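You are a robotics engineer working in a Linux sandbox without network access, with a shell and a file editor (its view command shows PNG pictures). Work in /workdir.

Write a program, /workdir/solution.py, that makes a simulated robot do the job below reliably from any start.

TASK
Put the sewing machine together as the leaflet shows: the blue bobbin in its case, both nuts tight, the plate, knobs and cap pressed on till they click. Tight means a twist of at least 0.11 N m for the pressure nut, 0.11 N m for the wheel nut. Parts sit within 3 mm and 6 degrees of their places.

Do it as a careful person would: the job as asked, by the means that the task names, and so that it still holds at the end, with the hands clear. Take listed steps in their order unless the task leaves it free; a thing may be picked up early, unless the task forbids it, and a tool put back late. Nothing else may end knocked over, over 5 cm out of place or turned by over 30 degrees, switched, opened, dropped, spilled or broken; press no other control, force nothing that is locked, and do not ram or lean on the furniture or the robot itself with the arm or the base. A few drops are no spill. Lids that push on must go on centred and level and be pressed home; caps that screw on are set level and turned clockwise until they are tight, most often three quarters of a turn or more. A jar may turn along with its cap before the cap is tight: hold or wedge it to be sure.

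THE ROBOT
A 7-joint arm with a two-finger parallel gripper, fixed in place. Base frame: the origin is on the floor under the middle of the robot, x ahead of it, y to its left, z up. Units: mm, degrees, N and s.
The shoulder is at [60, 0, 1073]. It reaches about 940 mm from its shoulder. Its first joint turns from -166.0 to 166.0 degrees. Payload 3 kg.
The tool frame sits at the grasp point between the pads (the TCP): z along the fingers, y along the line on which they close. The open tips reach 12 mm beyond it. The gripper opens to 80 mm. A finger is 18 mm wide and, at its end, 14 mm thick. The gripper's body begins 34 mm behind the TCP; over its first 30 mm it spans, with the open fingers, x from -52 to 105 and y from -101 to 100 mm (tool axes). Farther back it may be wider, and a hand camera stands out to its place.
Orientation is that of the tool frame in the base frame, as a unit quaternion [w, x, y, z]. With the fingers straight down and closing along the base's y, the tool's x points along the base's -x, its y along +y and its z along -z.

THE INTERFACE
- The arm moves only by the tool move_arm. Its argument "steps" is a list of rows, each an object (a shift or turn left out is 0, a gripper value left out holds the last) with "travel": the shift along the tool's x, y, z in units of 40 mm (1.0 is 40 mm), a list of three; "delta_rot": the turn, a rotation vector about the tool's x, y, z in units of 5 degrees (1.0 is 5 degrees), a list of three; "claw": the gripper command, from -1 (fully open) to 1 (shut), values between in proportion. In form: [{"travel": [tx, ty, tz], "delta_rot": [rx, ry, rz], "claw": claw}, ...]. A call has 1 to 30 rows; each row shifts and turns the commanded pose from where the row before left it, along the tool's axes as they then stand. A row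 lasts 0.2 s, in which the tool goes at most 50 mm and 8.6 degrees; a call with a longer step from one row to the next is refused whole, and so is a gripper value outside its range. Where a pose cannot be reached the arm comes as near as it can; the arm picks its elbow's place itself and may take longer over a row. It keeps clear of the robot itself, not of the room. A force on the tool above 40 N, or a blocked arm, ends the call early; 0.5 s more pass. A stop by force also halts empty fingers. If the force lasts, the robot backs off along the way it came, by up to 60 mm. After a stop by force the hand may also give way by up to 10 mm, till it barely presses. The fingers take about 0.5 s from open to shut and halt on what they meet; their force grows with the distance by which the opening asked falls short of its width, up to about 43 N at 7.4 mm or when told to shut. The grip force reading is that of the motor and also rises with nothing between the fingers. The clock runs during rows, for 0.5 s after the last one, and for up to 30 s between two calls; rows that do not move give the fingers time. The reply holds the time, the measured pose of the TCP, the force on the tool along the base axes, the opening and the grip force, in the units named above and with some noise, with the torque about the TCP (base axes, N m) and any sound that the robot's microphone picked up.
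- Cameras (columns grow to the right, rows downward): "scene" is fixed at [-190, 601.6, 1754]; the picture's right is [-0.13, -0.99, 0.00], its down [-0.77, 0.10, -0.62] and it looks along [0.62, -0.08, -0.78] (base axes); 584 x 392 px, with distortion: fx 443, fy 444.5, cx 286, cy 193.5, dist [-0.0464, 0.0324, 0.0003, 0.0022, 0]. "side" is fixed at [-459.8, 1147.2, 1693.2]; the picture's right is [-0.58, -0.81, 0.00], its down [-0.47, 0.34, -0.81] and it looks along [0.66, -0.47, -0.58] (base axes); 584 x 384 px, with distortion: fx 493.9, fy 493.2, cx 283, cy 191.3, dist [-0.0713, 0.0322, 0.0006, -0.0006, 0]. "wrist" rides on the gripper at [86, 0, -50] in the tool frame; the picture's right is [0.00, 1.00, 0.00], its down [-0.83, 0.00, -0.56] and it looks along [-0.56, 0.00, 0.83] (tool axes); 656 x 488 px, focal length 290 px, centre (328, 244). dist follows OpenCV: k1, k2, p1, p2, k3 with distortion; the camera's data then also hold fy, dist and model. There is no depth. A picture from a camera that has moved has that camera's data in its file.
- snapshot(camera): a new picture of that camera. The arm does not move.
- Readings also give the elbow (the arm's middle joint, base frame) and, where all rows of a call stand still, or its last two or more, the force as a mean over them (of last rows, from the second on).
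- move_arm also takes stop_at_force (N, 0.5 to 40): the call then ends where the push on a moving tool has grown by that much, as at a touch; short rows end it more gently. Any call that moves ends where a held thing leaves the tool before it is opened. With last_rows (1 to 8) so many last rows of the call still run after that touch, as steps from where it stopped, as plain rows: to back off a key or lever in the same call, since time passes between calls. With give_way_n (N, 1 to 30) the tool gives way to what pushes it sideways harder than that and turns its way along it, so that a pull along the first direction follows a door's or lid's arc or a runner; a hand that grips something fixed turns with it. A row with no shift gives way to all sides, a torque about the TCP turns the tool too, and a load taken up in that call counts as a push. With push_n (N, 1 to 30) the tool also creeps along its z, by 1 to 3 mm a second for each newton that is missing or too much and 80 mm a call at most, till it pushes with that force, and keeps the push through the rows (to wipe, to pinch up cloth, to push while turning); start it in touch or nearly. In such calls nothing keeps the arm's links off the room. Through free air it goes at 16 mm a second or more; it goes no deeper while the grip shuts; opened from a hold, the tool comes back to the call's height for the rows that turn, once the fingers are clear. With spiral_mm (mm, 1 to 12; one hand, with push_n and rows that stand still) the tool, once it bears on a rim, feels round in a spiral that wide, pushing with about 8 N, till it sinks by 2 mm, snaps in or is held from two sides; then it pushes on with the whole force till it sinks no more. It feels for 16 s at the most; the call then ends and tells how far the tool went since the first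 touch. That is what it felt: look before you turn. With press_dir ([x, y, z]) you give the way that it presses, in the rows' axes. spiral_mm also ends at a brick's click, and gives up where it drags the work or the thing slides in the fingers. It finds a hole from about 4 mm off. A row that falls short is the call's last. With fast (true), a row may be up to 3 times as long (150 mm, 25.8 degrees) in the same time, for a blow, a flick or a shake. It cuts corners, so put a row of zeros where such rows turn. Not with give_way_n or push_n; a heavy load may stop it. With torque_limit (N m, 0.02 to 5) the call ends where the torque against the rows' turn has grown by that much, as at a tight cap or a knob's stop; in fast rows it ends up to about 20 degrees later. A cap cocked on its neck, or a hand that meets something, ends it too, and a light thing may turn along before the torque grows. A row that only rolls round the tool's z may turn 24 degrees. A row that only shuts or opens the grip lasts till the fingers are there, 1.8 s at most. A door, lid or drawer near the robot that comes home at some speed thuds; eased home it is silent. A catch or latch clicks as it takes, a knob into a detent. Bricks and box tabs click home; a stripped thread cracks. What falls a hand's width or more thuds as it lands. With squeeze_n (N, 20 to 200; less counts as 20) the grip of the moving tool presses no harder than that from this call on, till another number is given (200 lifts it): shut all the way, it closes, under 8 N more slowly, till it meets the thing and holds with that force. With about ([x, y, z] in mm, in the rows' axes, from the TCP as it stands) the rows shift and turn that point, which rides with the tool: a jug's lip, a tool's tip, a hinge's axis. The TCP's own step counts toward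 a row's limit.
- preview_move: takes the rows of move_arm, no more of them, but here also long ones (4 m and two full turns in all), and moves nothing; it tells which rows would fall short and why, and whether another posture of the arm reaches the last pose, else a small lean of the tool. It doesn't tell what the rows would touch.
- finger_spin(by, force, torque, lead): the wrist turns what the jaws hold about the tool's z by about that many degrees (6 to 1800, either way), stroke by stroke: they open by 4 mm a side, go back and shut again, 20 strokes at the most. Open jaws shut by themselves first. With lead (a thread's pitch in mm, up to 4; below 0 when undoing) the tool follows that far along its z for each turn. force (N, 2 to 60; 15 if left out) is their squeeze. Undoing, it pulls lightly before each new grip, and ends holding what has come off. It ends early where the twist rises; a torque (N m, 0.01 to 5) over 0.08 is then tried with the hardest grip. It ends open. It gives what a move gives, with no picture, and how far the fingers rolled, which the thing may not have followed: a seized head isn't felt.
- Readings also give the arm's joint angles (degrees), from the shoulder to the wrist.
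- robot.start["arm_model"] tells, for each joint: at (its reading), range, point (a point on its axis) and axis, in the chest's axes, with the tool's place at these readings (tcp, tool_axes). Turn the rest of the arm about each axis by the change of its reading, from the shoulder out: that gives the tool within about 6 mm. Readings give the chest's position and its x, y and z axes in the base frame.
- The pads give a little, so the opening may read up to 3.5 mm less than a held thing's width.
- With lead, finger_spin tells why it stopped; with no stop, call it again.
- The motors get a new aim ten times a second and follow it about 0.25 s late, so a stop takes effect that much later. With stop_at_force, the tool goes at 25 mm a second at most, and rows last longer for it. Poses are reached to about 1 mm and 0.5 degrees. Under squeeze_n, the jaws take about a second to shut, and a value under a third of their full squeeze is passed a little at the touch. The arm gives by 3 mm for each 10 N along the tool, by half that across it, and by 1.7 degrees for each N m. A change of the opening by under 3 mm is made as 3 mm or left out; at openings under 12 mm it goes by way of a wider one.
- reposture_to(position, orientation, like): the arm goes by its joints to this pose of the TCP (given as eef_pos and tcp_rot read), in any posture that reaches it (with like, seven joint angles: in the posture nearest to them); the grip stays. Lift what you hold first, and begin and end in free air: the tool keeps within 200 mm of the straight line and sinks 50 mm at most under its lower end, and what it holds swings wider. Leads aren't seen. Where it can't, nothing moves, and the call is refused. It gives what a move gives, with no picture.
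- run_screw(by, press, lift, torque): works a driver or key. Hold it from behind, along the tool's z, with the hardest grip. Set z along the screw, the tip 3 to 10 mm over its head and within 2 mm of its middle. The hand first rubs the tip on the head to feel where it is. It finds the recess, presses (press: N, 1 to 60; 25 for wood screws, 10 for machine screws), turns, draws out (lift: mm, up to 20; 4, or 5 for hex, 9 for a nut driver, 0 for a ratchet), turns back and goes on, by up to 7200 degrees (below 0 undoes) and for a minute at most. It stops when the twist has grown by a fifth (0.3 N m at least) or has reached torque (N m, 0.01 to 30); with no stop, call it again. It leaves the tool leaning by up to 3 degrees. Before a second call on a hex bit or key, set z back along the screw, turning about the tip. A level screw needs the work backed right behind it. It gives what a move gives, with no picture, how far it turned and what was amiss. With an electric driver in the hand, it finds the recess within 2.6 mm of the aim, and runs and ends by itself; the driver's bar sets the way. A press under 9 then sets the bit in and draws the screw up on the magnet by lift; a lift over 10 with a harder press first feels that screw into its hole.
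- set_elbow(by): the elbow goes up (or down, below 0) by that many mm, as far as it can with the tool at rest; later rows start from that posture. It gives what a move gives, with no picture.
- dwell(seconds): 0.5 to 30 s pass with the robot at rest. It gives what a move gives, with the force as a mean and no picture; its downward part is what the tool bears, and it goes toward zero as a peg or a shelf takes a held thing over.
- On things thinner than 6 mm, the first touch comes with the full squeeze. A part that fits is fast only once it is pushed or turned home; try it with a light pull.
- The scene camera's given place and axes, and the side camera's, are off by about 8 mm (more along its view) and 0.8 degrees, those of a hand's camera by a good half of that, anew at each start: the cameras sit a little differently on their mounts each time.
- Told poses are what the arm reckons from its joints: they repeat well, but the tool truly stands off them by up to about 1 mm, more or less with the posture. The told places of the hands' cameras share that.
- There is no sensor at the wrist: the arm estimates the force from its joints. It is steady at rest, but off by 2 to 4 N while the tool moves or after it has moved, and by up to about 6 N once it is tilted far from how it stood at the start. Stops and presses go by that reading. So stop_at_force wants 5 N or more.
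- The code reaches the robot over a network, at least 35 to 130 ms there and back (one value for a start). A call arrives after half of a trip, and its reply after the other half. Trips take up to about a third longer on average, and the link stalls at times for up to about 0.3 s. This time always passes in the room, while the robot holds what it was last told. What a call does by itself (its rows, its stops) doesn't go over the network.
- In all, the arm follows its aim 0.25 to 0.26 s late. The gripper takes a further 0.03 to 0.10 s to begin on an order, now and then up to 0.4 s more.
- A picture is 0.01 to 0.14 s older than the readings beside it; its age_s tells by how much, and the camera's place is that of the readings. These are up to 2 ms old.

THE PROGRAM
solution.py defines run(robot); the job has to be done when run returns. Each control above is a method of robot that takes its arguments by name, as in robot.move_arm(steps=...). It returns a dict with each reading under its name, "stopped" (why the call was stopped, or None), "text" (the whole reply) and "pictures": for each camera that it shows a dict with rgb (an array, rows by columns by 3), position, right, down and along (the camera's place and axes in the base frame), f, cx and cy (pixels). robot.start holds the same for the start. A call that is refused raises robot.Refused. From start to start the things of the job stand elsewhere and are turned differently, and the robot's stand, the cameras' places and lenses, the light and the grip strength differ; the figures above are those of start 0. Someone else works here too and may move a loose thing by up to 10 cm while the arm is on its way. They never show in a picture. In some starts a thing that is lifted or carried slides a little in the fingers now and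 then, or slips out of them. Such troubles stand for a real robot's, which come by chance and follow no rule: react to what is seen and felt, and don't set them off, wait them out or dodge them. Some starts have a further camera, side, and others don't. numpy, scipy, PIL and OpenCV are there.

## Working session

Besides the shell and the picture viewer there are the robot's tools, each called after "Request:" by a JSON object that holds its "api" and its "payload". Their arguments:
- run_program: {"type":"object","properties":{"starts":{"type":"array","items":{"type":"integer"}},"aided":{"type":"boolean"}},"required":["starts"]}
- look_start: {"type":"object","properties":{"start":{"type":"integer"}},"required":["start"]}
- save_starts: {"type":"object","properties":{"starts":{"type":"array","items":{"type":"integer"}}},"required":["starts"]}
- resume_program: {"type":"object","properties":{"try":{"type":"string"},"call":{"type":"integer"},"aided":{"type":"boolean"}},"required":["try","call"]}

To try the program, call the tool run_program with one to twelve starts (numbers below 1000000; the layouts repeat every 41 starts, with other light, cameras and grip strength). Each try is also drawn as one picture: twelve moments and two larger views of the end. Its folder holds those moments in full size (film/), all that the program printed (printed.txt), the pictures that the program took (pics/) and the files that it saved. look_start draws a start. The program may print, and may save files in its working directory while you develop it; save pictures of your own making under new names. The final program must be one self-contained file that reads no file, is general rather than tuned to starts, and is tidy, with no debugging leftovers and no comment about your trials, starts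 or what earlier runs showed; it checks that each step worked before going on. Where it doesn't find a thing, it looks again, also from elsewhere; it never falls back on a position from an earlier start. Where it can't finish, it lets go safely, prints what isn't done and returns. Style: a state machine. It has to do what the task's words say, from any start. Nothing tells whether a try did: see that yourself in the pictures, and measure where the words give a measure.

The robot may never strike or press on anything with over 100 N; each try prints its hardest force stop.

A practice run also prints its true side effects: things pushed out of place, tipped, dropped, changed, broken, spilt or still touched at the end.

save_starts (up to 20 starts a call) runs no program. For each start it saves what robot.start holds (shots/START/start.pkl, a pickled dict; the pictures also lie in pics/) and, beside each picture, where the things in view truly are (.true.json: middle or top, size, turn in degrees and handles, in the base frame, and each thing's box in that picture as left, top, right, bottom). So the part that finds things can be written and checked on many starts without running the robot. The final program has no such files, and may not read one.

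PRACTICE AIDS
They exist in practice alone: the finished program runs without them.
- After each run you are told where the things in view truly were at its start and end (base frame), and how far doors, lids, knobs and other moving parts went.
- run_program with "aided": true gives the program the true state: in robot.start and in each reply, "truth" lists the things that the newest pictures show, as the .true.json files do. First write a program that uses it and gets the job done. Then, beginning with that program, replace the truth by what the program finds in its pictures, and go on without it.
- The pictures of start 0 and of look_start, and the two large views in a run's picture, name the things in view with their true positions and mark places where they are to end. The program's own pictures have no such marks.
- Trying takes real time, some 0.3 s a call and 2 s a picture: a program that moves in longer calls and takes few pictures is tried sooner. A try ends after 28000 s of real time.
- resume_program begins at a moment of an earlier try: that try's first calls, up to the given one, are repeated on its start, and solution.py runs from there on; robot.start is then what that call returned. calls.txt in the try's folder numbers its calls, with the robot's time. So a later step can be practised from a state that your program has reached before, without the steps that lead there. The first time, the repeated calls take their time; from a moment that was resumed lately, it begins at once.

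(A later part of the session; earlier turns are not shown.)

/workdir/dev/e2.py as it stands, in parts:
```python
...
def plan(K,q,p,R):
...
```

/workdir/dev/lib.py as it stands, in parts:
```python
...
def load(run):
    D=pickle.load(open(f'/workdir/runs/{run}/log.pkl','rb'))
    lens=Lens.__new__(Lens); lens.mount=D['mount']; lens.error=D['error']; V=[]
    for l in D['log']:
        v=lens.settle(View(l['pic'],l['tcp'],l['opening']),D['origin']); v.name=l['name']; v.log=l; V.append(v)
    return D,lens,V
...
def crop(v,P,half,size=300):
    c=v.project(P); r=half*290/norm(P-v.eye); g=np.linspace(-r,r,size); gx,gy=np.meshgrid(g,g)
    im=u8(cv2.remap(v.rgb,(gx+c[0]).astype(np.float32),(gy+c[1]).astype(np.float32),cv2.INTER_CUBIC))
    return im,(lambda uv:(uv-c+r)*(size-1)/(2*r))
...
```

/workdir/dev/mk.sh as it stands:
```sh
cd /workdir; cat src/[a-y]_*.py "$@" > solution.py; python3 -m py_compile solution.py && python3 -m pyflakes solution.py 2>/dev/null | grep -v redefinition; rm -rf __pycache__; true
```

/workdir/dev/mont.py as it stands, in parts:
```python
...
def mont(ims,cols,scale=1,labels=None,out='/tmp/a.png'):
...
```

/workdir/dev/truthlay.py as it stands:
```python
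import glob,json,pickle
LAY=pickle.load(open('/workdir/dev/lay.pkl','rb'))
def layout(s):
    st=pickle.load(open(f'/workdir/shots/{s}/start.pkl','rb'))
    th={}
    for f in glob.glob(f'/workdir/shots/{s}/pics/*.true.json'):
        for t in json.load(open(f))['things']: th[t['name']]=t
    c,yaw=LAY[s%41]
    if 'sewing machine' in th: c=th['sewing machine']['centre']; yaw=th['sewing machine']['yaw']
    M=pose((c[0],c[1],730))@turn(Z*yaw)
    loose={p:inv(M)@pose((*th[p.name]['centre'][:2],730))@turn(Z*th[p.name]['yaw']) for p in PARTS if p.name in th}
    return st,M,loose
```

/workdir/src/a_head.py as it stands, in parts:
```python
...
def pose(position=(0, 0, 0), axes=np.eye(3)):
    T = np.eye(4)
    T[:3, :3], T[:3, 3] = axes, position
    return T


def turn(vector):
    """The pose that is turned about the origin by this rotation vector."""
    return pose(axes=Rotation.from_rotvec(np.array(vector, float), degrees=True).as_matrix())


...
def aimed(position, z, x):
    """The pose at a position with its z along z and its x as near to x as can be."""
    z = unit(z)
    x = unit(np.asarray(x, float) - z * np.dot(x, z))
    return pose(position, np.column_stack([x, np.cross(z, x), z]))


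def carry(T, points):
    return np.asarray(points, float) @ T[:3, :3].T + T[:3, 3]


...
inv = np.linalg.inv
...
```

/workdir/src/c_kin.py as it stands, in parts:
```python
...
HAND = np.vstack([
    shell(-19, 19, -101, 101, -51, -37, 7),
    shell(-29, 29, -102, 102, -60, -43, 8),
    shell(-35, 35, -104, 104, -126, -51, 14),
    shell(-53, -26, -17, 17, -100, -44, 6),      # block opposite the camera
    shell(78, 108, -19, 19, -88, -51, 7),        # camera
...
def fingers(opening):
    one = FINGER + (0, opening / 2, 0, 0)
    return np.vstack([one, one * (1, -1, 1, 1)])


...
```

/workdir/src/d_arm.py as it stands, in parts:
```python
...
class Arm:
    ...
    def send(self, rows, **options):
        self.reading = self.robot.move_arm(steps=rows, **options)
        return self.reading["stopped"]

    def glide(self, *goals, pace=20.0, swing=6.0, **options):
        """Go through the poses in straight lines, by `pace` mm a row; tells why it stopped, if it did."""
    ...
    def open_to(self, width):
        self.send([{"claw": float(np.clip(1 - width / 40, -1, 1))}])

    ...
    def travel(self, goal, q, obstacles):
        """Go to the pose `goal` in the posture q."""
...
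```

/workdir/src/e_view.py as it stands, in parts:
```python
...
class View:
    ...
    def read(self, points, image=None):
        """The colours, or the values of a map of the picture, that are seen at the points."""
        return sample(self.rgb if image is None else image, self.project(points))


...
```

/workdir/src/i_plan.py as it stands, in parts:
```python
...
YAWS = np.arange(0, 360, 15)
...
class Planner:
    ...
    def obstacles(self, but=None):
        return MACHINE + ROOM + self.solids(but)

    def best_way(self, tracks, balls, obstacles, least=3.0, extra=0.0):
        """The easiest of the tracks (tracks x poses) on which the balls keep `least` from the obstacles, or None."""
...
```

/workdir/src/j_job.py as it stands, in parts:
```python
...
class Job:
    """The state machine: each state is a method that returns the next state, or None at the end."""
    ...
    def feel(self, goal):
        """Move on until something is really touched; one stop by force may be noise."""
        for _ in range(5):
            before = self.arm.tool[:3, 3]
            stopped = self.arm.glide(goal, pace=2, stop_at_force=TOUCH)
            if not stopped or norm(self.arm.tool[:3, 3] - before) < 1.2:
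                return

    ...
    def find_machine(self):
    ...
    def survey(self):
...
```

Request:
{"api": "run_program", "payload": {"starts": [24,12,29,3], "aided": true}}

```text
start 24: the program ran to its end; ended at 1006 s after 499 calls; force stops 0; side effects: none; picture: runs/020_start24/film.png
truly, at the start (base frame, mm): bobbin case middle [119.0, 477.0, 738.0], turned -115.0 degrees; wound bobbin middle [275.0, 317.0, 736.0], turned 88.0 degrees; presser spring middle [296.0, 188.0, 740.0], turned 79.0 degrees; hand wheel middle [553.0, 122.0, 748.0], turned -140.0 degrees; thread reel middle [409.0, 96.0, 752.0], turned 155.0 degrees; empty bobbin middle [201.0, 654.0, 736.0], turned -79.0 degrees; cover plate middle [121.0, 624.0, 738.0], turned -159.0 degrees; pressure nut middle [320.0, 235.0, 737.0], turned 108.0 degrees; tension knob middle [257.0, 251.0, 740.0], turned -166.0 degrees; stitch knob middle [678.0, 308.0, 741.0], turned 118.0 degrees; wheel nut middle [569.0, -7.0, 738.0], turned 54.0 degrees; reel cap middle [675.0, 189.0, 737.0], turned -156.0 degrees; sewing machine middle [403.0, 410.0, 872.0], turned -45.0 degrees
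truly, at the end (base frame, mm): bobbin case middle [286.0, 510.0, 773.0], turned 64.0 degrees; wound bobbin middle [286.0, 510.0, 775.0], turned 28.0 degrees; presser spring middle [351.0, 470.0, 972.0], turned -131.0 degrees; hand wheel middle [530.0, 283.0, 930.0], turned -135.0 degrees; thread reel middle [421.0, 393.0, 980.0], turned 95.0 degrees; empty bobbin middle [487.0, 327.0, 976.0], turned 10.0 degrees; cover plate middle [286.0, 510.0, 790.0], turned -45.0 degrees; pressure nut middle [352.0, 470.0, 989.0], turned -118.0 degrees; tension knob middle [323.0, 437.0, 895.0], turned -45.0 degrees; stitch knob middle [451.0, 296.0, 855.0], turned 135.0 degrees; wheel nut middle [549.0, 264.0, 930.0], turned 45.0 degrees; reel cap middle [421.0, 392.0, 1010.0], turned -170.0 degrees; sewing machine middle [403.0, 410.0, 872.0], turned -45.0 degrees
bobbin case: in place
wound bobbin: in place
cover plate: it does not click
cover plate: it stops 7 mm short
cover plate: the arm was stopped on its way: the held thing left the tool; the commanded pose is now the measured one
cover plate: in place
presser spring: in place
pressure nut: tight after 6.1 turns
pressure nut: in place
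stitch knob: in place
tension knob: in place
hand wheel: in place
wheel nut: tight after 5.9 turns
wheel nut: in place
empty bobbin: in place
thread reel: in place
reel cap: in place
The machine is put together.

start 12: the program ran to its end; ended at 932 s after 472 calls; force stops 1, the hardest at 40 N; side effects: none; picture: runs/020_start12/film.png
truly, at the start (base frame, mm): bobbin case middle [205.0, 461.0, 738.0], turned -66.0 degrees; wound bobbin middle [281.0, 728.0, 736.0], turned 52.0 degrees; presser spring middle [27.0, 628.0, 740.0], turned -97.0 degrees; hand wheel middle [617.0, 240.0, 748.0], turned -89.0 degrees; thread reel middle [473.0, 146.0, 752.0], turned 48.0 degrees; empty bobbin middle [145.0, 647.0, 736.0], turned -1.0 degrees; cover plate middle [186.0, 715.0, 738.0], turned -167.0 degrees; pressure nut middle [74.0, 529.0, 737.0], turned 35.0 degrees; tension knob middle [190.0, 391.0, 740.0], turned 103.0 degrees; stitch knob middle [590.0, 62.0, 741.0], turned -167.0 degrees; wheel nut middle [525.0, 179.0, 738.0], turned 52.0 degrees; reel cap middle [360.0, 326.0, 737.0], turned 115.0 degrees
truly, at the end (base frame, mm): bobbin case middle [287.0, 580.0, 773.0], turned -176.0 degrees; wound bobbin middle [287.0, 580.0, 775.0], turned -135.0 degrees; presser spring middle [352.0, 540.0, 972.0], turned -157.0 degrees; hand wheel middle [530.0, 354.0, 930.0], turned -135.0 degrees; thread reel middle [421.0, 463.0, 980.0], turned 138.0 degrees; empty bobbin middle [487.0, 397.0, 976.0], turned -23.0 degrees; cover plate middle [286.0, 581.0, 790.0], turned 135.0 degrees; pressure nut middle [352.0, 540.0, 989.0], turned -13.0 degrees; tension knob middle [323.0, 508.0, 895.0], turned 135.0 degrees; stitch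 knob middle [451.0, 366.0, 855.0], turned -45.0 degrees; wheel nut middle [549.0, 335.0, 930.0], turned 45.0 degrees; reel cap middle [421.0, 463.0, 1010.0], turned 69.0 degrees; sewing machine middle [403.0, 481.0, 872.0], turned -45.0 degrees
bobbin case: in place
wound bobbin: in place
cover plate: in place
presser spring: in place
pressure nut: tight after 6.1 turns
pressure nut: in place
stitch knob: in place
tension knob: in place
hand wheel: in place
wheel nut: tight after 5.9 turns
wheel nut: in place
empty bobbin: in place
thread reel: in place
reel cap: in place
The machine is put together.

start 29: the program ran to its end; ended at 1004 s after 495 calls; force stops 1, the hardest at 40 N; side effects: none; picture: runs/020_start29/film.png
truly, at the start (base frame, mm): bobbin case middle [111.0, 360.0, 738.0], turned -5.0 degrees; wound bobbin middle [43.0, 579.0, 736.0], turned 116.0 degrees; presser spring middle [17.0, 494.0, 740.0], turned 130.0 degrees; hand wheel middle [698.0, 269.0, 748.0], turned 89.0 degrees; thread reel middle [304.0, 189.0, 752.0], turned 18.0 degrees; empty bobbin middle [185.0, 579.0, 736.0], turned -3.0 degrees; cover plate middle [147.0, 722.0, 738.0], turned -73.0 degrees; pressure nut middle [124.0, 432.0, 737.0], turned -156.0 degrees; tension knob middle [230.0, 372.0, 740.0], turned -144.0 degrees; stitch knob middle [441.0, 73.0, 741.0], turned -133.0 degrees; wheel nut middle [464.0, 153.0, 738.0], turned 49.0 degrees; reel cap middle [626.0, 91.0, 737.0], turned -171.0 degrees; sewing machine middle [403.0, 410.0, 872.0], turned -45.0 degrees
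truly, at the end (base frame, mm): bobbin case middle [286.0, 510.0, 773.0], turned 55.0 degrees; wound bobbin middle [287.0, 510.0, 775.0], turned -3.0 degrees; presser spring middle [351.0, 469.0, 972.0], turned 41.0 degrees; hand wheel middle [530.0, 283.0, 930.0], turned -135.0 degrees; thread reel middle [421.0, 392.0, 980.0], turned -58.0 degrees; empty bobbin middle [487.0, 327.0, 976.0], turned 27.0 degrees; cover plate middle [286.0, 510.0, 790.0], turned 135.0 degrees; pressure nut middle [352.0, 470.0, 989.0], turned -107.0 degrees; tension knob middle [323.0, 437.0, 895.0], turned 135.0 degrees; stitch knob middle [451.0, 296.0, 855.0], turned 135.0 degrees; wheel nut middle [549.0, 264.0, 930.0], turned -135.0 degrees; reel cap middle [421.0, 393.0, 1010.0], turned 172.0 degrees; sewing machine middle [403.0, 410.0, 872.0], turned -45.0 degrees
bobbin case: in place
wound bobbin: in place
cover plate: in place
presser spring: in place
pressure nut: tight after 6.0 turns
pressure nut: in place
stitch knob: in place
tension knob: in place
hand wheel: in place
wheel nut: tight after 5.9 turns
wheel nut: in place
empty bobbin: in place
thread reel: in place
reel cap: it does not click
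reel cap: it does not click
reel cap: in place
The machine is put together.

start 3: the program ran to its end; ended at 132 s after 93 calls; force stops 0; side effects: none; picture: runs/020_start3/film.png
truly, at the start (base frame, mm): bobbin case middle [244.0, 542.0, 738.0], turned 1.0 degrees; wound bobbin middle [252.0, 834.0, 736.0], turned -106.0 degrees; presser spring middle [365.0, 404.0, 740.0], turned -1.0 degrees; hand wheel middle [746.0, 434.0, 748.0], turned 172.0 degrees; thread reel middle [132.0, 601.0, 752.0], turned -80.0 degrees; empty bobbin middle [190.0, 568.0, 736.0], turned 99.0 degrees; cover plate middle [89.0, 780.0, 738.0], turned -163.0 degrees; pressure nut middle [210.0, 773.0, 737.0], turned -165.0 degrees; tension knob middle [518.0, 364.0, 740.0], turned -97.0 degrees; stitch knob middle [290.0, 477.0, 741.0], turned 7.0 degrees; wheel nut middle [498.0, 253.0, 738.0], turned 147.0 degrees; reel cap middle [426.0, 397.0, 737.0], turned 86.0 degrees
truly, at the end (base frame, mm): bobbin case middle [287.0, 722.0, 773.0], turned -59.0 degrees; wound bobbin middle [279.0, 827.0, 736.0], turned -126.0 degrees; presser spring middle [365.0, 404.0, 740.0], turned -1.0 degrees; hand wheel middle [746.0, 434.0, 748.0], turned 172.0 degrees; thread reel middle [132.0, 601.0, 752.0], turned -80.0 degrees; empty bobbin middle [190.0, 568.0, 736.0], turned 99.0 degrees; cover plate middle [89.0, 780.0, 738.0], turned -163.0 degrees; pressure nut middle [210.0, 773.0, 737.0], turned -165.0 degrees; tension knob middle [518.0, 364.0, 740.0], turned -97.0 degrees; stitch knob middle [290.0, 477.0, 741.0], turned 7.0 degrees; wheel nut middle [498.0, 253.0, 738.0], turned 147.0 degrees; reel cap middle [426.0, 397.0, 737.0], turned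 86.0 degrees; sewing machine middle [403.0, 622.0, 872.0], turned -45.0 degrees; leaflet middle [354.0, 1041.0, 863.0], turned -31.0 degrees
bobbin case: in place
wound bobbin: it is not in the fingers
wound bobbin: it is not in the fingers
wound bobbin: the hand cannot get at it
wound bobbin: the hand cannot get at it
wound bobbin: the hand cannot get at it
wound bobbin: the hand cannot get at it
wound bobbin: the hand cannot get at it
wound bobbin: the hand cannot get at it
Not done: wound bobbin, cover plate, presser spring, pressure nut, stitch knob, tension knob, hand wheel, wheel nut, empty bobbin, thread reel, reel cap
```

```bash
cd /workdir; grep -v "choose\|grasp" runs/020_start24/spy.txt | sed 's/; the commanded pose.*{/ {/; s/np.float64//; s/array//' | cut -c1-200
```

```text
#30 survey  [403.65 409.3  730.35] found 12
   hold fit [ 0.33  0.06 -0.4 ] 1.0 0.43 t11 true [ 0.43  0.13 -1.12] 0
#51 insert bobbin case h11.2 F[-0.14  1.41  0.8 ] off[0. 0.]
#60 verify bobbin case [ 0.1  -0.16  0.37] 0.53 shift (([-0.08, -0.  ]), (-0.01)) true [-0.4   0.06 -0.15] 0
   hold fit [ 1.06  0.37 -0.  ] -0.2 0.66 t14 true [ 0.27  0.18 -0.37] 0
#81 insert wound bobbin h8.6 F[ 0.64  2.33 -1.2 ] off[0. 0.]
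#90 verify wound bobbin [-0.3   0.16  0.37] 0.73 shift (([-0.11, -0.21]), (-0.01)) true [-0.4   0.06 -0.1 ] 0
   hold fit [2.66 0.4  0.  ] 1.7 0.77 t7 true [ 0.68 -0.28 -1.32] 0
#110 insert cover plate h2.8 F[-1.2   0.64  0.1 ] off[0. 0.]
#111 press cover plate h0.6 F[-1.27 -0.42  3.3 ] off[0. 0.]
   TROUBLE it does not click 157.1
#112 back_off cover plate 
#119 set_down cover plate 
   !moved cover plate [-154.  -12.  102.] -> [-299. -174.    8.] tilt 0 in approach
   hold fit [ 2.01 -1.54 -3.83] 1.3 0.46 t10 true [-0.7   0.57 -7.81] 1
   #139 insert move_arm  stopped in row 3: it sank and bears again, or is held from two sides {'grip_width': 25.1, 'the tool went since the first touch': [-0.5, -0.8, 0.2], 'stopped in row 3': 'it san
#140 insert cover plate h8.4 F[-0.42 -0.42  0.9 ] off[-0.21 -0.07]
   TROUBLE it stops 7 mm short 201.3
#141 back_off cover plate 
   SLIP cover plate carried 24.3..27.4 s at [-283.  -87.  129.]
   #143 set_down reposture_to thud the held thing left the tool {'grip_width': 0.0}
#143 set_down cover plate 
   TROUBLE the arm was stopped on its way: the held thing left the tool; the commanded pose is now the measured one 206.8
#143 back_off cover plate 
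   !moved cover plate [-154.  -13.   96.] -> [-287.  -85.    8.] tilt 0 in search
   hold fit [-0.51  0.16 -0.34] -1.3 0.76 t14 true [0.01 0.54 0.08] 0
#168 insert cover plate h2.2 F[-1.7  -0.42  0.  ] off[0. 0.]
   #169 press move_arm snap  {'grip_width': 25.3}
#170 press cover plate h-0.4 F[-1.41 -0.57 -0.4 ] off[0. 0.]
#179 verify cover plate [ 0.27  0.06 -0.64] 0.75 shift (([-0.03, -0.05]), (-0.0)) true [-0.4   0.06 -0.35] 0
   hold fit [ 0.22 -0.39 -0.98] 0.3 0.66 t8 true [ 0.08 -0.47 -0.91] 0
#199 insert presser spring h0.3 F[ 0.78  0.49 -0.4 ] off[0. 0.]
#207 verify presser spring [-0.94 -0.46 -0.54] 0.56 shift (([ 0.07, -0.13]), (0.0)) true [-1.15 -0.28 -0.35] 0
   hold fit [0.95 0.1  1.18] 0.3 0.71 t11 true [-0.6   0.35 -0.2 ] 0
#228 insert pressure nut h5.3 F[1.48 0.07 0.  ] off[0. 0.]
   #230 spin finger_spin   {'grip_width': 35.3, 'fingers rolled': 540.0, 'strokes': 4}
   #232 spin finger_spin   {'grip_width': 35.3, 'fingers rolled': 540.0, 'strokes': 4}
   #234 spin finger_spin   {'grip_width': 35.3, 'fingers rolled': 540.0, 'strokes': 4}
   #236 spin finger_spin   {'grip_width': 35.3, 'fingers rolled': 540.0, 'strokes': 4}
   #238 spin finger_spin  the twist at the wrist rose to the torque asked for {'grip_width': 34.9, 'fingers rolled': 22.0, 'strokes': 2}
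   #240 spin finger_spin  the twist at the wrist rose to the torque asked for {'grip_width': 34.9, 'fingers rolled': 28.0, 'strokes': 2}
   #242 spin finger_spin  the twist at the wrist rose to the torque asked for {'grip_width': 34.9, 'fingers rolled': 2.0, 'strokes': 2}
#243 spin pressure nut 
#254 verify pressure nut [-0.3   0.42 -0.84] 0.58 shift (([-0.06, -0.2 ]), (-0.04)) true [-0.44  0.42 -0.35] 0
   hold fit [ 0.68  0.13 -0.16] -1.5 0.62 t14 true [ 0.9   0.01 -0.15] 90
#278 insert stitch knob h1.7 F[0.4  0.85 0.57] off[0. 0.]
   #279 press move_arm snap  {'grip_width': 37.0}
#280 press stitch knob h0.5 F[0.4  0.5  0.64] off[0. 0.]
#290 verify stitch knob [-0.18  0.    0.43] 0.70 shift (([ 0.37, -0.04]), (-0.02)) true [-0.35  0.41 -0.14] 90
   hold fit [ 0.08  0.1  -0.68] -0.3 0.55 t10 true [ 0.54 -0.47 -0.64] 90
#310 insert tension knob h1.6 F[ 0.5  -0.35 -1.63] off[0. 0.]
   #311 press move_arm snap stopped in row 14: the force on the tool changed by as much as was asked {'grip_width': 26.6, 'stopped in row 14': "the force on the tool changed by as much as was asked; t
#312 press tension knob h0.1 F[ 1.   -0.57  1.41] off[0. 0.]
#320 verify tension knob [ 0.   -0.16  0.66] 0.59 shift (([ 0.19, -0.07]), (-0.0)) true [-0.35 -0.38 -0.08] 90
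   hold fit [1.65 0.06 0.76] 2.1 0.4 t9 true [ 0.94  0.27 -0.67] 90
#343 insert hand wheel h-0.1 F[-6.1  -0.92 -0.64] off[0. 0.]
#354 verify hand wheel [-1.34 -0.44  1.72] 0.56 shift (([0.41, 0.02]), (-0.02)) true [-0.35  0.01 -0.65] 90
   hold fit [-3.02  0.4  -1.24] 2.6 0.5 t8 true [-0.14 -0.02 -0.58] 90
#374 insert wheel nut h7.9 F[-1.   -2.12 -0.99] off[0. 0.]
   #376 spin finger_spin   {'grip_width': 48.4, 'fingers rolled': 540.0, 'strokes': 5}
   #378 spin finger_spin   {'grip_width': 48.4, 'fingers rolled': 540.0, 'strokes': 5}
   #380 spin finger_spin   {'grip_width': 48.4, 'fingers rolled': 540.0, 'strokes': 5}
   #382 spin finger_spin  the twist at the wrist rose to the torque asked for {'grip_width': 48.4, 'fingers rolled': 504.0, 'strokes': 6}
   #384 spin finger_spin  the twist at the wrist rose to the torque asked for {'grip_width': 48.3, 'fingers rolled': 2.0, 'strokes': 2}
#385 spin wheel nut 
#396 verify wheel nut [-0.46  0.63  0.87] 0.71 shift (([0.19, 0.07]), (-0.04)) true [-0.35  0.02 -0.48] 90
   hold fit [-1.22  0.16 -1.06] 0.6 0.71 t9 true [ 0.84  0.38 -0.25] 0
#419 insert empty bobbin h0.1 F[-1.48 -0.21 -0.3 ] off[0. 0.]
#429 verify empty bobbin [0.24 0.5  0.16] 0.67 shift (([0.18, 0.27]), (-0.03)) true [ 0.14  0.71 -0.1 ] 0
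   hold fit [-0.29  0.1  -0.18] 0.6 0.68 t8 true [ 0.95  0.21 -0.37] 0
#449 insert thread reel h0.3 F[ 0.92  0.07 -0.2 ] off[0. 0.]
#458 verify thread reel [-0.38  0.46 -0.16] 0.73 shift (([ 0.22, -0.16]), (-0.02)) true [-0.2   0.74 -0.05] 0
   hold fit [-0.5   0.16 -0.4 ] 0.3 0.56 t9 true [ 0.15 -0.36  0.12] 0
#482 insert reel cap h2.3 F[0.92 0.49 3.  ] off[0. 0.]
   #483 press move_arm snap  {'grip_width': 24.8}
#484 press reel cap h0.9 F[1.2  1.06 1.9 ] off[0. 0.]
#495 verify reel cap [0.1  0.19 1.06] 0.46 shift (([ 0.26, -0.24]), (-0.02)) true [0.5  0.03 0.45] 0
```

```bash
cd /workdir; for s in 12 29; do grep -v "choose\|grasp\|finger_spin" runs/020_start$s/spy.txt | sed 's/; the commanded pose.*{/ {/; s/np.float64//; s/array//; s/shift.*true/true/' | cut -c1-170 | grep -v "^#.* insert" ; done; grep -v "^#.*verify" runs/020_start3/spy.txt | head -16 | cut -c1-150
```

```text
#28 survey  [403.87 480.05 730.12] found 12
   hold fit [-2.03  0.1  -1.16] -0.2 0.38 t8 true [-0.44 -0.1  -0.42] 0
#59 verify bobbin case [0.34 0.22 0.33] 0.53 true [-0.01  0.63  0.08] 0
#82 set_down wound bobbin 
   !moved wound bobbin [-262.   88.    6.] -> [-180. -175.    6.] tilt 0 in approach
   hold fit [0.49 0.4  0.66] -0.2 0.68 t8 true [-0.9   0.34 -0.26] 0
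#111 verify wound bobbin [ 0.5  -0.1   0.19] 0.71 true [ 0.69 -0.08  0.13] 0
   hold fit [ 0.25  0.46 -0.31] 3.1 0.72 t7 true [-0.67 -0.24 -1.02] 0
   #133 press move_arm snap stopped in row 16: the force on the tool passed its limit at 40 N (the readings are from after the stop); the  {'grip_width': 25.5, 'stopped i
#134 press cover plate h-1.2 F[ 1.98  0.14 -1.3 ] off[0. 0.]
#145 verify cover plate [ 0.03  0.   -0.1 ] 0.72 true [-0.72 -0.08 -0.12] 0
   hold fit [-1.66  0.53 -1.4 ] 0.9 0.75 t8 true [ 0.38 -0.09  0.3 ] 0
#175 verify presser spring [-0.1  -0.06 -0.34] 0.50 true [-0.07 -0.34 -0.12] 0
   hold fit [0.59 0.16 0.5 ] -0.0 0.66 t7 true [-0.61 -0.24  0.2 ] 0
#210 spin pressure nut 
#221 verify pressure nut [ 0.1   0.16 -0.6 ] 0.58 true [-0.07 -0.34 -0.12] 0
   hold fit [-2.45 -0.06 -0.76] 1.5 0.52 t15 true [ 0.01 -0.2   0.27] 90
   #247 press move_arm snap stopped in row 14: the force on the tool changed by as much as was asked {'grip_width': 36.9, 'stopped in row 14': "the force on the tool chan
#248 press stitch knob h-1.5 F[-1.8   0.49  1.2 ] off[0. 0.]
#259 verify stitch knob [0.16 0.4  0.92] 0.71 true [-0.12 -0.01  0.43] 90
   hold fit [ 0.02  0.   -0.91] -0.9 0.54 t8 true [ 0.09  0.09 -0.62] 90
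   #280 press move_arm snap stopped in row 14: the force on the tool changed by as much as was asked {'grip_width': 26.8, 'stopped in row 14': "the force on the tool chan
#281 press tension knob h-0.0 F[-0.7  -0.57  4.67] off[0. 0.]
#290 verify tension knob [0.24 0.1  1.  ] 0.62 true [-0.12 -0.08 -0.02] 90
   hold fit [1.49 0.06 0.5 ] 2.3 0.43 t8 true [ 0.7   0.65 -0.52] 90
#324 verify hand wheel [-0.8   0.    1.46] 0.47 true [-0.12 -0.19 -0.98] 90
   hold fit [0.15 0.22 0.38] 0.5 0.6 t9 true [-0.48 -0.1   0.05] 90
#357 spin wheel nut 
#369 verify wheel nut [-0.24  0.    0.06] 0.54 true [-0.12 -0.21 -0.81] 90
   hold fit [-1.68  0.   -0.78] 0.2 0.75 t9 true [-0.5  -0.13  0.05] 0
#401 verify empty bobbin [ 0.16 -0.14 -0.1 ] 0.66 true [0.51 0.14 0.13] 0
   hold fit [1.42 0.06 0.47] -0.7 0.68 t9 true [0.98 0.67 0.3 ] 0
#434 verify thread reel [0.1  0.37 0.4 ] 0.62 true [0.17 0.08 0.18] 0
   hold fit [ 0.15  0.   -0.25] 0.2 0.64 t11 true [ 0.69 -0.17  0.02] 0
   #455 press move_arm snap  {'grip_width': 25.1}
#456 press reel cap h0.9 F[-0.35 -0.92  0.5 ] off[0. 0.]
#467 verify reel cap [-0.16  0.1   1.4 ] 0.53 true [0.17 0.08 0.68] 0
#29 survey  [403.72 409.91 730.23] found 12
   hold fit [-0.22  0.18 -0.  ] 0.3 0.35 t14 true [-0.3  -0.17 -0.62] 0
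#59 verify bobbin case [-0.16 -0.14  0.66] 0.45 true [-0.01 -0.55 -0.03] 0
   hold fit [0.29 0.1  0.06] -0.2 0.55 t9 true [-0.73 -0.24 -1.07] 1
#89 verify wound bobbin [ 0.44 -0.06  0.5 ] 0.65 true [0.7  0.16 0.02] 0
   hold fit [0.13 0.   0.06] -0.2 0.72 t10 true [-0.2   0.32 -0.42] 0
   #112 press move_arm snap stopped in row 14: the force on the tool passed its limit at 40 N (the readings are from after the stop); the  {'grip_width': 25.6, 'stopped i
#113 press cover plate h-0.4 F[1.27 0.85 2.5 ] off[0. 0.]
#122 verify cover plate [-0.24 -0.24  0.48] 0.67 true [-0.01 -0.55 -0.23] 0
   hold fit [ 0.73 -0.06  1.13] 3.3 0.69 t9 true [ 1.08  1.29 -0.4 ] 0
#151 verify presser spring [ 0.16 -0.27 -0.38] 0.51 true [-0.06 -1.54 -0.23] 0
   hold fit [-0.15  0.06  0.22] 1.9 0.73 t9 true [ 0.13  0.17 -0.8 ] 0
#182 spin pressure nut 
#192 verify pressure nut [ 0.06 -0.46  0.06] 0.59 true [-0.06 -0.12 -0.23] 0
   hold fit [1.58 0.1  0.49] -2.1 0.58 t10 true [1.09 0.42 0.05] 90
   #216 press move_arm snap  {'grip_width': 37.3}
#217 press stitch knob h0.1 F[-1.   -0.92 -2.05] off[0. 0.]
#226 verify stitch knob [-0.3  -0.34  1.97] 0.65 true [-0.23 -0.01  0.25] 90
   hold fit [-1.75  0.19 -1.07] -0.2 0.47 t10 true [ 0.08 -0.7   0.22] 90
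   #252 press move_arm snap stopped in row 14: the force on the tool changed by as much as was asked {'grip_width': 27.0, 'stopped in row 14': "the force on the tool chan
#253 press tension knob h-0.2 F[ 0.5  -3.96  1.84] off[0. 0.]
#262 verify tension knob [0.14 0.1  0.78] 0.53 true [-0.23 -0.79  0.46] 90
   hold fit [-0.66  0.3   1.16] 3.7 0.52 t10 true [ 0.43 -0.03  0.48] 90
#295 verify hand wheel [-0.44  0.18 -0.37] 0.54 true [-0.23  0.34 -0.27] 90
   hold fit [0.22 0.16 0.92] 1.2 0.49 t10 true [-0.33  0.44  0.34] 90
#326 spin wheel nut 
#337 verify wheel nut [ 0.06 -0.06  0.53] 0.57 true [-0.23  0.33 -0.1 ] 90
   hold fit [0.42 0.06 0.66] -0.3 0.7 t10 true [ 0.25 -0.09 -0.75] 0
#369 verify empty bobbin [ 0.82  0.22 -0.13] 0.54 true [0.51 0.33 0.02] 0
   hold fit [ 2.36 -0.    1.56] -1.9 0.71 t10 true [ 0.1   0.54 -0.51] 0
#398 verify thread reel [ 0.74 -0.1   0.16] 0.65 true [ 0.88 -0.43  0.07] 0
   hold fit [-0.18  0.13 -0.22] 2.2 0.47 t8 true [ 1.09 -0.26 -0.7 ] 0
   #420 insert move_arm snap stopped in row 3: the force on the tool changed by as much as was asked {'grip_width': 25.0, 'stopped in row 3': "the force on the tool chang
#421 press reel cap h0.5 F[ 0.   -2.26 22.8 ] off[0. 0.]
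   TROUBLE it does not click 898.4
   #422 back_off move_arm pop  {'grip_width': 25.0}
#422 back_off reel cap 
#430 set_down reel cap 
   !moved reel cap [ 24.  -1. 331.] -> [-340. -218.    7.] tilt 0 in approach
   hold fit [-1.02  0.    0.  ] 1.4 0.44 t9 true [-0.19 -0.56 -1.2 ] 0
   #449 insert move_arm snap stopped in row 4: the force on the tool changed by as much as was asked {'grip_width': 25.0, 'stopped in row 4': "the force on the tool chang
#451 press reel cap h0.8 F[ 0.57 -7.21 27.2 ] off[0. 0.]
   TROUBLE it does not click 941.6
   #452 back_off move_arm pop  {'grip_width': 25.2}
#452 back_off reel cap 
#460 set_down reel cap 
   !moved reel cap [ 23.  -0. 331.] -> [-340. -217.    7.] tilt 0 in approach
   hold fit [-0.18  0.06 -0.1 ] 0.5 0.43 t10 true [ 0.77 -0.43 -1.  ] 0
   #480 press move_arm snap  {'grip_width': 25.0}
#481 press reel cap h0.7 F[2.54 3.54 2.1 ] off[0. 0.]
#491 verify reel cap [ 0.24 -0.1   1.6 ] 0.37 true [0.18 0.28 0.57] 0
#28 survey  [404.17 621.22 730.56] found 12
#28 choose bobbin case lean 10 direct True cost 0.2
#37 grasp bobbin case w32.9 g32.2
   hold fit [-0.19  0.22 -0.16] -0.9 0.39 t11 true [-0.64  0.09 -0.42] 0
#47 insert bobbin case h11.5 F[-0.71 -1.13  0.  ] off[0. 0.]
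#58 choose wound bobbin lean 30 direct False cost 1.7
#70 grasp wound bobbin w0.0 g24.9
   TROUBLE it is not in the fingers 105.6
#71 back_off wound bobbin 
   !moved wound bobbin [-258.   43.    5.] -> [-247.   52.    5.] tilt 0 in search
#76 choose wound bobbin lean 30 direct False cost 3.2
#87 grasp wound bobbin w0.0 g25.0
   TROUBLE it is not in the fingers 124.6
#88 back_off wound bobbin 
   !moved wound bobbin [-247.   52.    5.] -> [-234.   57.    5.] tilt 0 in search
   TROUBLE the hand cannot get at it 131.5
```

```bash
cd /workdir; cat > /tmp/x.py <<'E'
exec(open('/workdir/dev/lib.py').read())
D,lens,V=load('020_start24')
for t in D['trace']:
    if 107<=t[0]<=112 or 165<=t[0]<=170:
        r=t[6]
        if 'eef_pos' in r: print(t[0],t[1],t[4],t[5],carry(inv(D['origin']),r['eef_pos']),r['ft_force'],r['grip_width'],str(r['stopped'])[:60])
ims=[];lab=[]
for v in V:
    if 'plate' in v.name and v.name.split()[0] in('insert','grasp'):
        ims.append(crop(v,carry(v.tool,(0,0,10)),45,400)[0]); lab.append(f"{v.name} {v.log['call']}")
mont(ims[:6],3,1,lab)
E
python3 /tmp/x.py
```

```text
108 insert {} 3 [-154.11  -11.23   80.15] [0.1, -0.3, -0.8] 25.3 None
109 insert {'stop_at_force': 8.0} 7 [-154.11  -11.66   73.15] [-0.3, 0.3, 1.0] 25.3 stopped in row 7: the force on the tool changed by as much a
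110 insert {'stop_at_force': 8.0} 4 [-154.11  -11.66   73.15] [-0.4, 1.3, 0.1] 25.3 stopped in row 3: the force on the tool changed by as much a
111 press {'stop_at_force': 33.0} 15 [-154.4   -11.52   70.95] [-1.2, 0.6, 3.3] 25.3 stopped in row 15: the force on the tool changed by as much 
112 back_off {} 5 [-153.9   -12.15  112.55] [0.4, 0.8, -2.0] 25.3 None
166 insert {} 3 [-154.04  -11.59   80.25] [-0.7, 0.6, -1.5] 25.3 None
167 insert {'stop_at_force': 8.0} 7 [-154.82  -11.66   72.45] [-1.2, 0.7, 0.4] 25.3 stopped in row 7: the force on the tool changed by as much a
168 insert {'stop_at_force': 8.0} 4 [-154.96  -11.66   72.55] [-1.5, 0.9, 0.0] 25.3 stopped in row 4: the force on the tool changed by as much a
169 press {'stop_at_force': 33.0} 15 [-154.89  -11.59   69.95] [-5.2, -8.8, 28.1] 25.3 None
170 press {} 6 [-154.96  -11.66   69.95] [-1.4, 0.6, -0.4] 25.3 None
```

View /tmp/a.png

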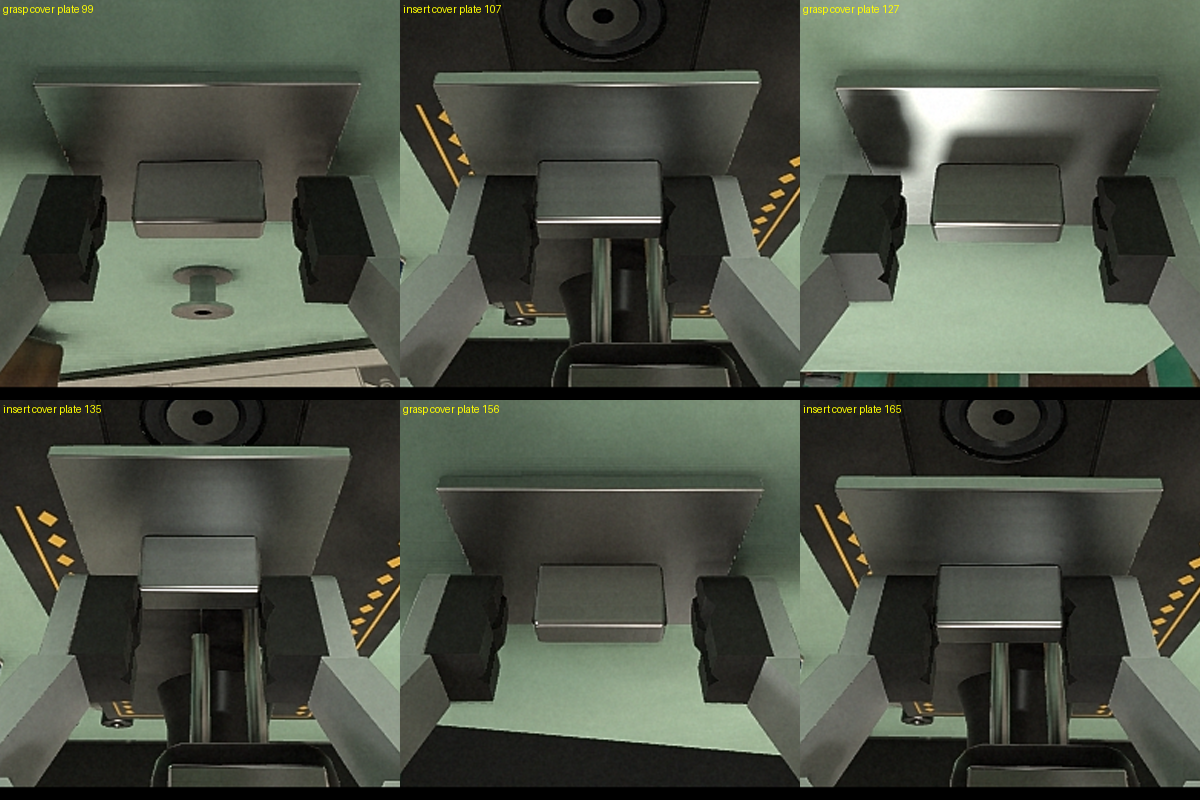

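```bash
cd /workdir; grep -l "left the tool\|LOST" runs/*/printed.txt; for r in 012_start29 013_start29; do grep -n "left the tool\|LOST\|lean\|w 0.0" runs/$r/printed.txt | cut -c1-120 | head -40; done
```

```text
runs/011_start24/printed.txt
runs/012_start29/printed.txt
runs/013_start29/printed.txt
runs/017_start12/printed.txt
runs/017_start24/printed.txt
runs/020_start24/printed.txt
2:bobbin case lean -10 [  80.14    8.35    1.47  155.57    4.1    25.93 -172.21]
10:   lifted [-2.12  2.3   1.87] 0.17 w 0.0
11:  LOST {'name': 'bobbin case', 'centre': [196.0, 345.0, 738.0], 'size': [35.0, 35.0, 16.0], 'yaw': -17.0, 'tilt': 0, 
12:bobbin case lean -10 [ 33.95  11.71  20.75 157.94 -72.4    3.59  68.02]
27:wound bobbin lean -10 [109.32  30.31 -15.99 124.68  -0.5   20.19  55.3 ]
42:cover plate lean -10 [ 82.48  47.72   0.21  90.32   7.27  33.05 -30.16]
58:presser spring lean 0 [109.69  21.88 -12.93 137.17  12.88  21.96  90.7 ]
73:pressure nut lean 0 [ 81.28  15.99   0.22 148.47  -0.23  15.54  57.72]
94:stitch knob lean 30 [  9.58  19.42   2.13 136.11  -4.07  54.45  -1.96]
110:tension knob lean 15 [ 78.8   17.22   0.81 147.95  93.63  -3.73  99.44]
135:    hold=s.pick(p,leans)
137:    _,lean,w=min(ways,key=lambda w:w[0]); print(p.name,'lean',lean,w[2])
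1:hand wheel lean 35 [11.26 62.34  7.92 58.39 18.11 84.57 41.72]
16:wheel nut lean 35 [  9.62  20.48   1.85 137.29  45.19  47.14  28.81]
74:  turn t782.5 w0.0 g17.1 at[14.66 -6.22 14.56] ax[0.38 0.66] F[-2.   -2.97  0.57] T[-0.03 -0.02 -0.01] ['stopped in r
77:empty bobbin lean 0 [ 80.78  32.43  -2.87 117.2    3.04  30.44  93.75]
92:thread reel lean 30 [ 37.77   6.13  -5.83 153.75  19.57  48.71  12.14]
107:reel cap lean 0 [  9.13  30.18  -0.01 121.41   0.01  28.41  60.12]
```

```bash
cd /workdir; cat > dev/p9.py <<'E'


np.set_printoptions(suppress=True,precision=2,linewidth=200)
def run(robot):
    job=Job(robot); job.find_machine(); job.survey(); arm=job.arm; plan=job.plan
    spot=np.array([-300,-170,0.])
    for w,lean,tilt in((35,0,0),(0,0,0),(35,-10,0),(35,30,0),(35,45,0),(35,-30,0),(35,0,12),(35,57,0),(35,65,0)):
        s,c=np.sin(np.radians(lean)),np.cos(np.radians(lean))
        G=pose(Z*25)@turn(X*tilt)@aimed((0,0,0),(s,0,-c),(c,0,s))
        tracks=[[pose(spot+Z*h)@turn(Z*y)@G for h in(50,10)] for y in YAWS]
        way=plan.best_way(tracks,HAND,plan.obstacles(),least=-5)
        if not way: print('no way',lean); continue
        job.travel(way); arm.open_to(w); arm.glide(way.track[1],pace=8)
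        job.feel(pose(Z*-32)@way.track[1]); arm.send([{}]*3)
        T=arm.tool; F=fingers(arm.opening)
        print(w,lean,tilt,'tcp z',T[2,3].round(2),'F',arm.force,'Tq',arm.torque,'finger low',(carry(T,F[:,:3])[:,2]-F[:,3]).min().round(1),'hand low',(carry(T,HAND[:,:3])[:,2]-HAND[:,3]).min().round(1))
        arm.glide(way.track[0],pace=8)
E
sh dev/mk.sh dev/p9.py
```

```text
(no output)
```

Request:
{"api": "run_program", "payload": {"starts": [24], "aided": true}}

```text
start 24: the program ran to its end; ended at 172 s after 100 calls; force stops 1, the hardest at 40 N; side effects: none; picture: runs/021_start24/film.png
truly, at the start (base frame, mm): bobbin case middle [119.0, 477.0, 738.0], turned -115.0 degrees; wound bobbin middle [275.0, 317.0, 736.0], turned 88.0 degrees; presser spring middle [296.0, 188.0, 740.0], turned 79.0 degrees; hand wheel middle [553.0, 122.0, 748.0], turned -140.0 degrees; thread reel middle [409.0, 96.0, 752.0], turned 155.0 degrees; empty bobbin middle [201.0, 654.0, 736.0], turned -79.0 degrees; cover plate middle [121.0, 624.0, 738.0], turned -159.0 degrees; pressure nut middle [320.0, 235.0, 737.0], turned 108.0 degrees; tension knob middle [257.0, 251.0, 740.0], turned -166.0 degrees; stitch knob middle [678.0, 308.0, 741.0], turned 118.0 degrees; wheel nut middle [569.0, -7.0, 738.0], turned 54.0 degrees; reel cap middle [675.0, 189.0, 737.0], turned -156.0 degrees; sewing machine middle [403.0, 410.0, 872.0], turned -45.0 degrees
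truly, at the end (base frame, mm): bobbin case middle [119.0, 477.0, 738.0], turned -115.0 degrees; wound bobbin middle [275.0, 317.0, 736.0], turned 88.0 degrees; presser spring middle [296.0, 188.0, 740.0], turned 79.0 degrees; hand wheel middle [553.0, 122.0, 748.0], turned -140.0 degrees; thread reel middle [409.0, 96.0, 752.0], turned 155.0 degrees; empty bobbin middle [201.0, 654.0, 736.0], turned -79.0 degrees; cover plate middle [121.0, 624.0, 738.0], turned -159.0 degrees; pressure nut middle [320.0, 235.0, 737.0], turned 108.0 degrees; tension knob middle [257.0, 251.0, 740.0], turned -166.0 degrees; stitch knob middle [678.0, 308.0, 741.0], turned 118.0 degrees; wheel nut middle [569.0, -7.0, 738.0], turned 54.0 degrees; reel cap middle [675.0, 189.0, 737.0], turned -156.0 degrees; sewing machine middle [403.0, 410.0, 872.0], turned -45.0 degrees; leaflet middle [367.0, 819.0, 863.0], turned -35.0 degrees
35 0 0 tcp z 12.44 F [ 0.92 -1.34  0.1 ] Tq [ 0.18 -0.01 -0.16] finger low 0.4 hand low 49.3
0 0 0 tcp z 12.04 F [-0.14 -0.42  0.2 ] Tq [ 0.11 -0.03  0.01] finger low 0.0 hand low 48.9
35 -10 0 tcp z 13.64 F [ 0.99 -0.85 -1.6 ] Tq [0.18 0.01 0.03] finger low 0.7 hand low 46.1
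35 30 0 tcp z 14.94 F [-0.28  1.56 -1.1 ] Tq [-0.13 -0.09 -0.11] finger low 1.1 hand low 28.7
35 45 0 tcp z 15.14 F [-0.57  1.41 -0.8 ] Tq [-0.06 -0.16 -0.07] finger low 1.5 hand low 11.5
35 -30 0 tcp z 14.94 F [-0.85  0.14  0.2 ] Tq [-0.09 -0.18  0.09] finger low 1.1 hand low 8.0
35 0 12 tcp z 18.44 F [ 1.2  -0.92 -1.7 ] Tq [ 0.18  0.18 -0.04] finger low 0.7 hand low 34.8
35 57 0 tcp z 18.64 F [-1.34  2.62 -0.4 ] Tq [-0.21 -0.19 -0.3 ] finger low 5.7 hand low 0.8
35 65 0 tcp z 27.64 F [-0.78  2.33 -0.8 ] Tq [-0.2  -0.3  -0.19] finger low 15.3 hand low 0.5
```

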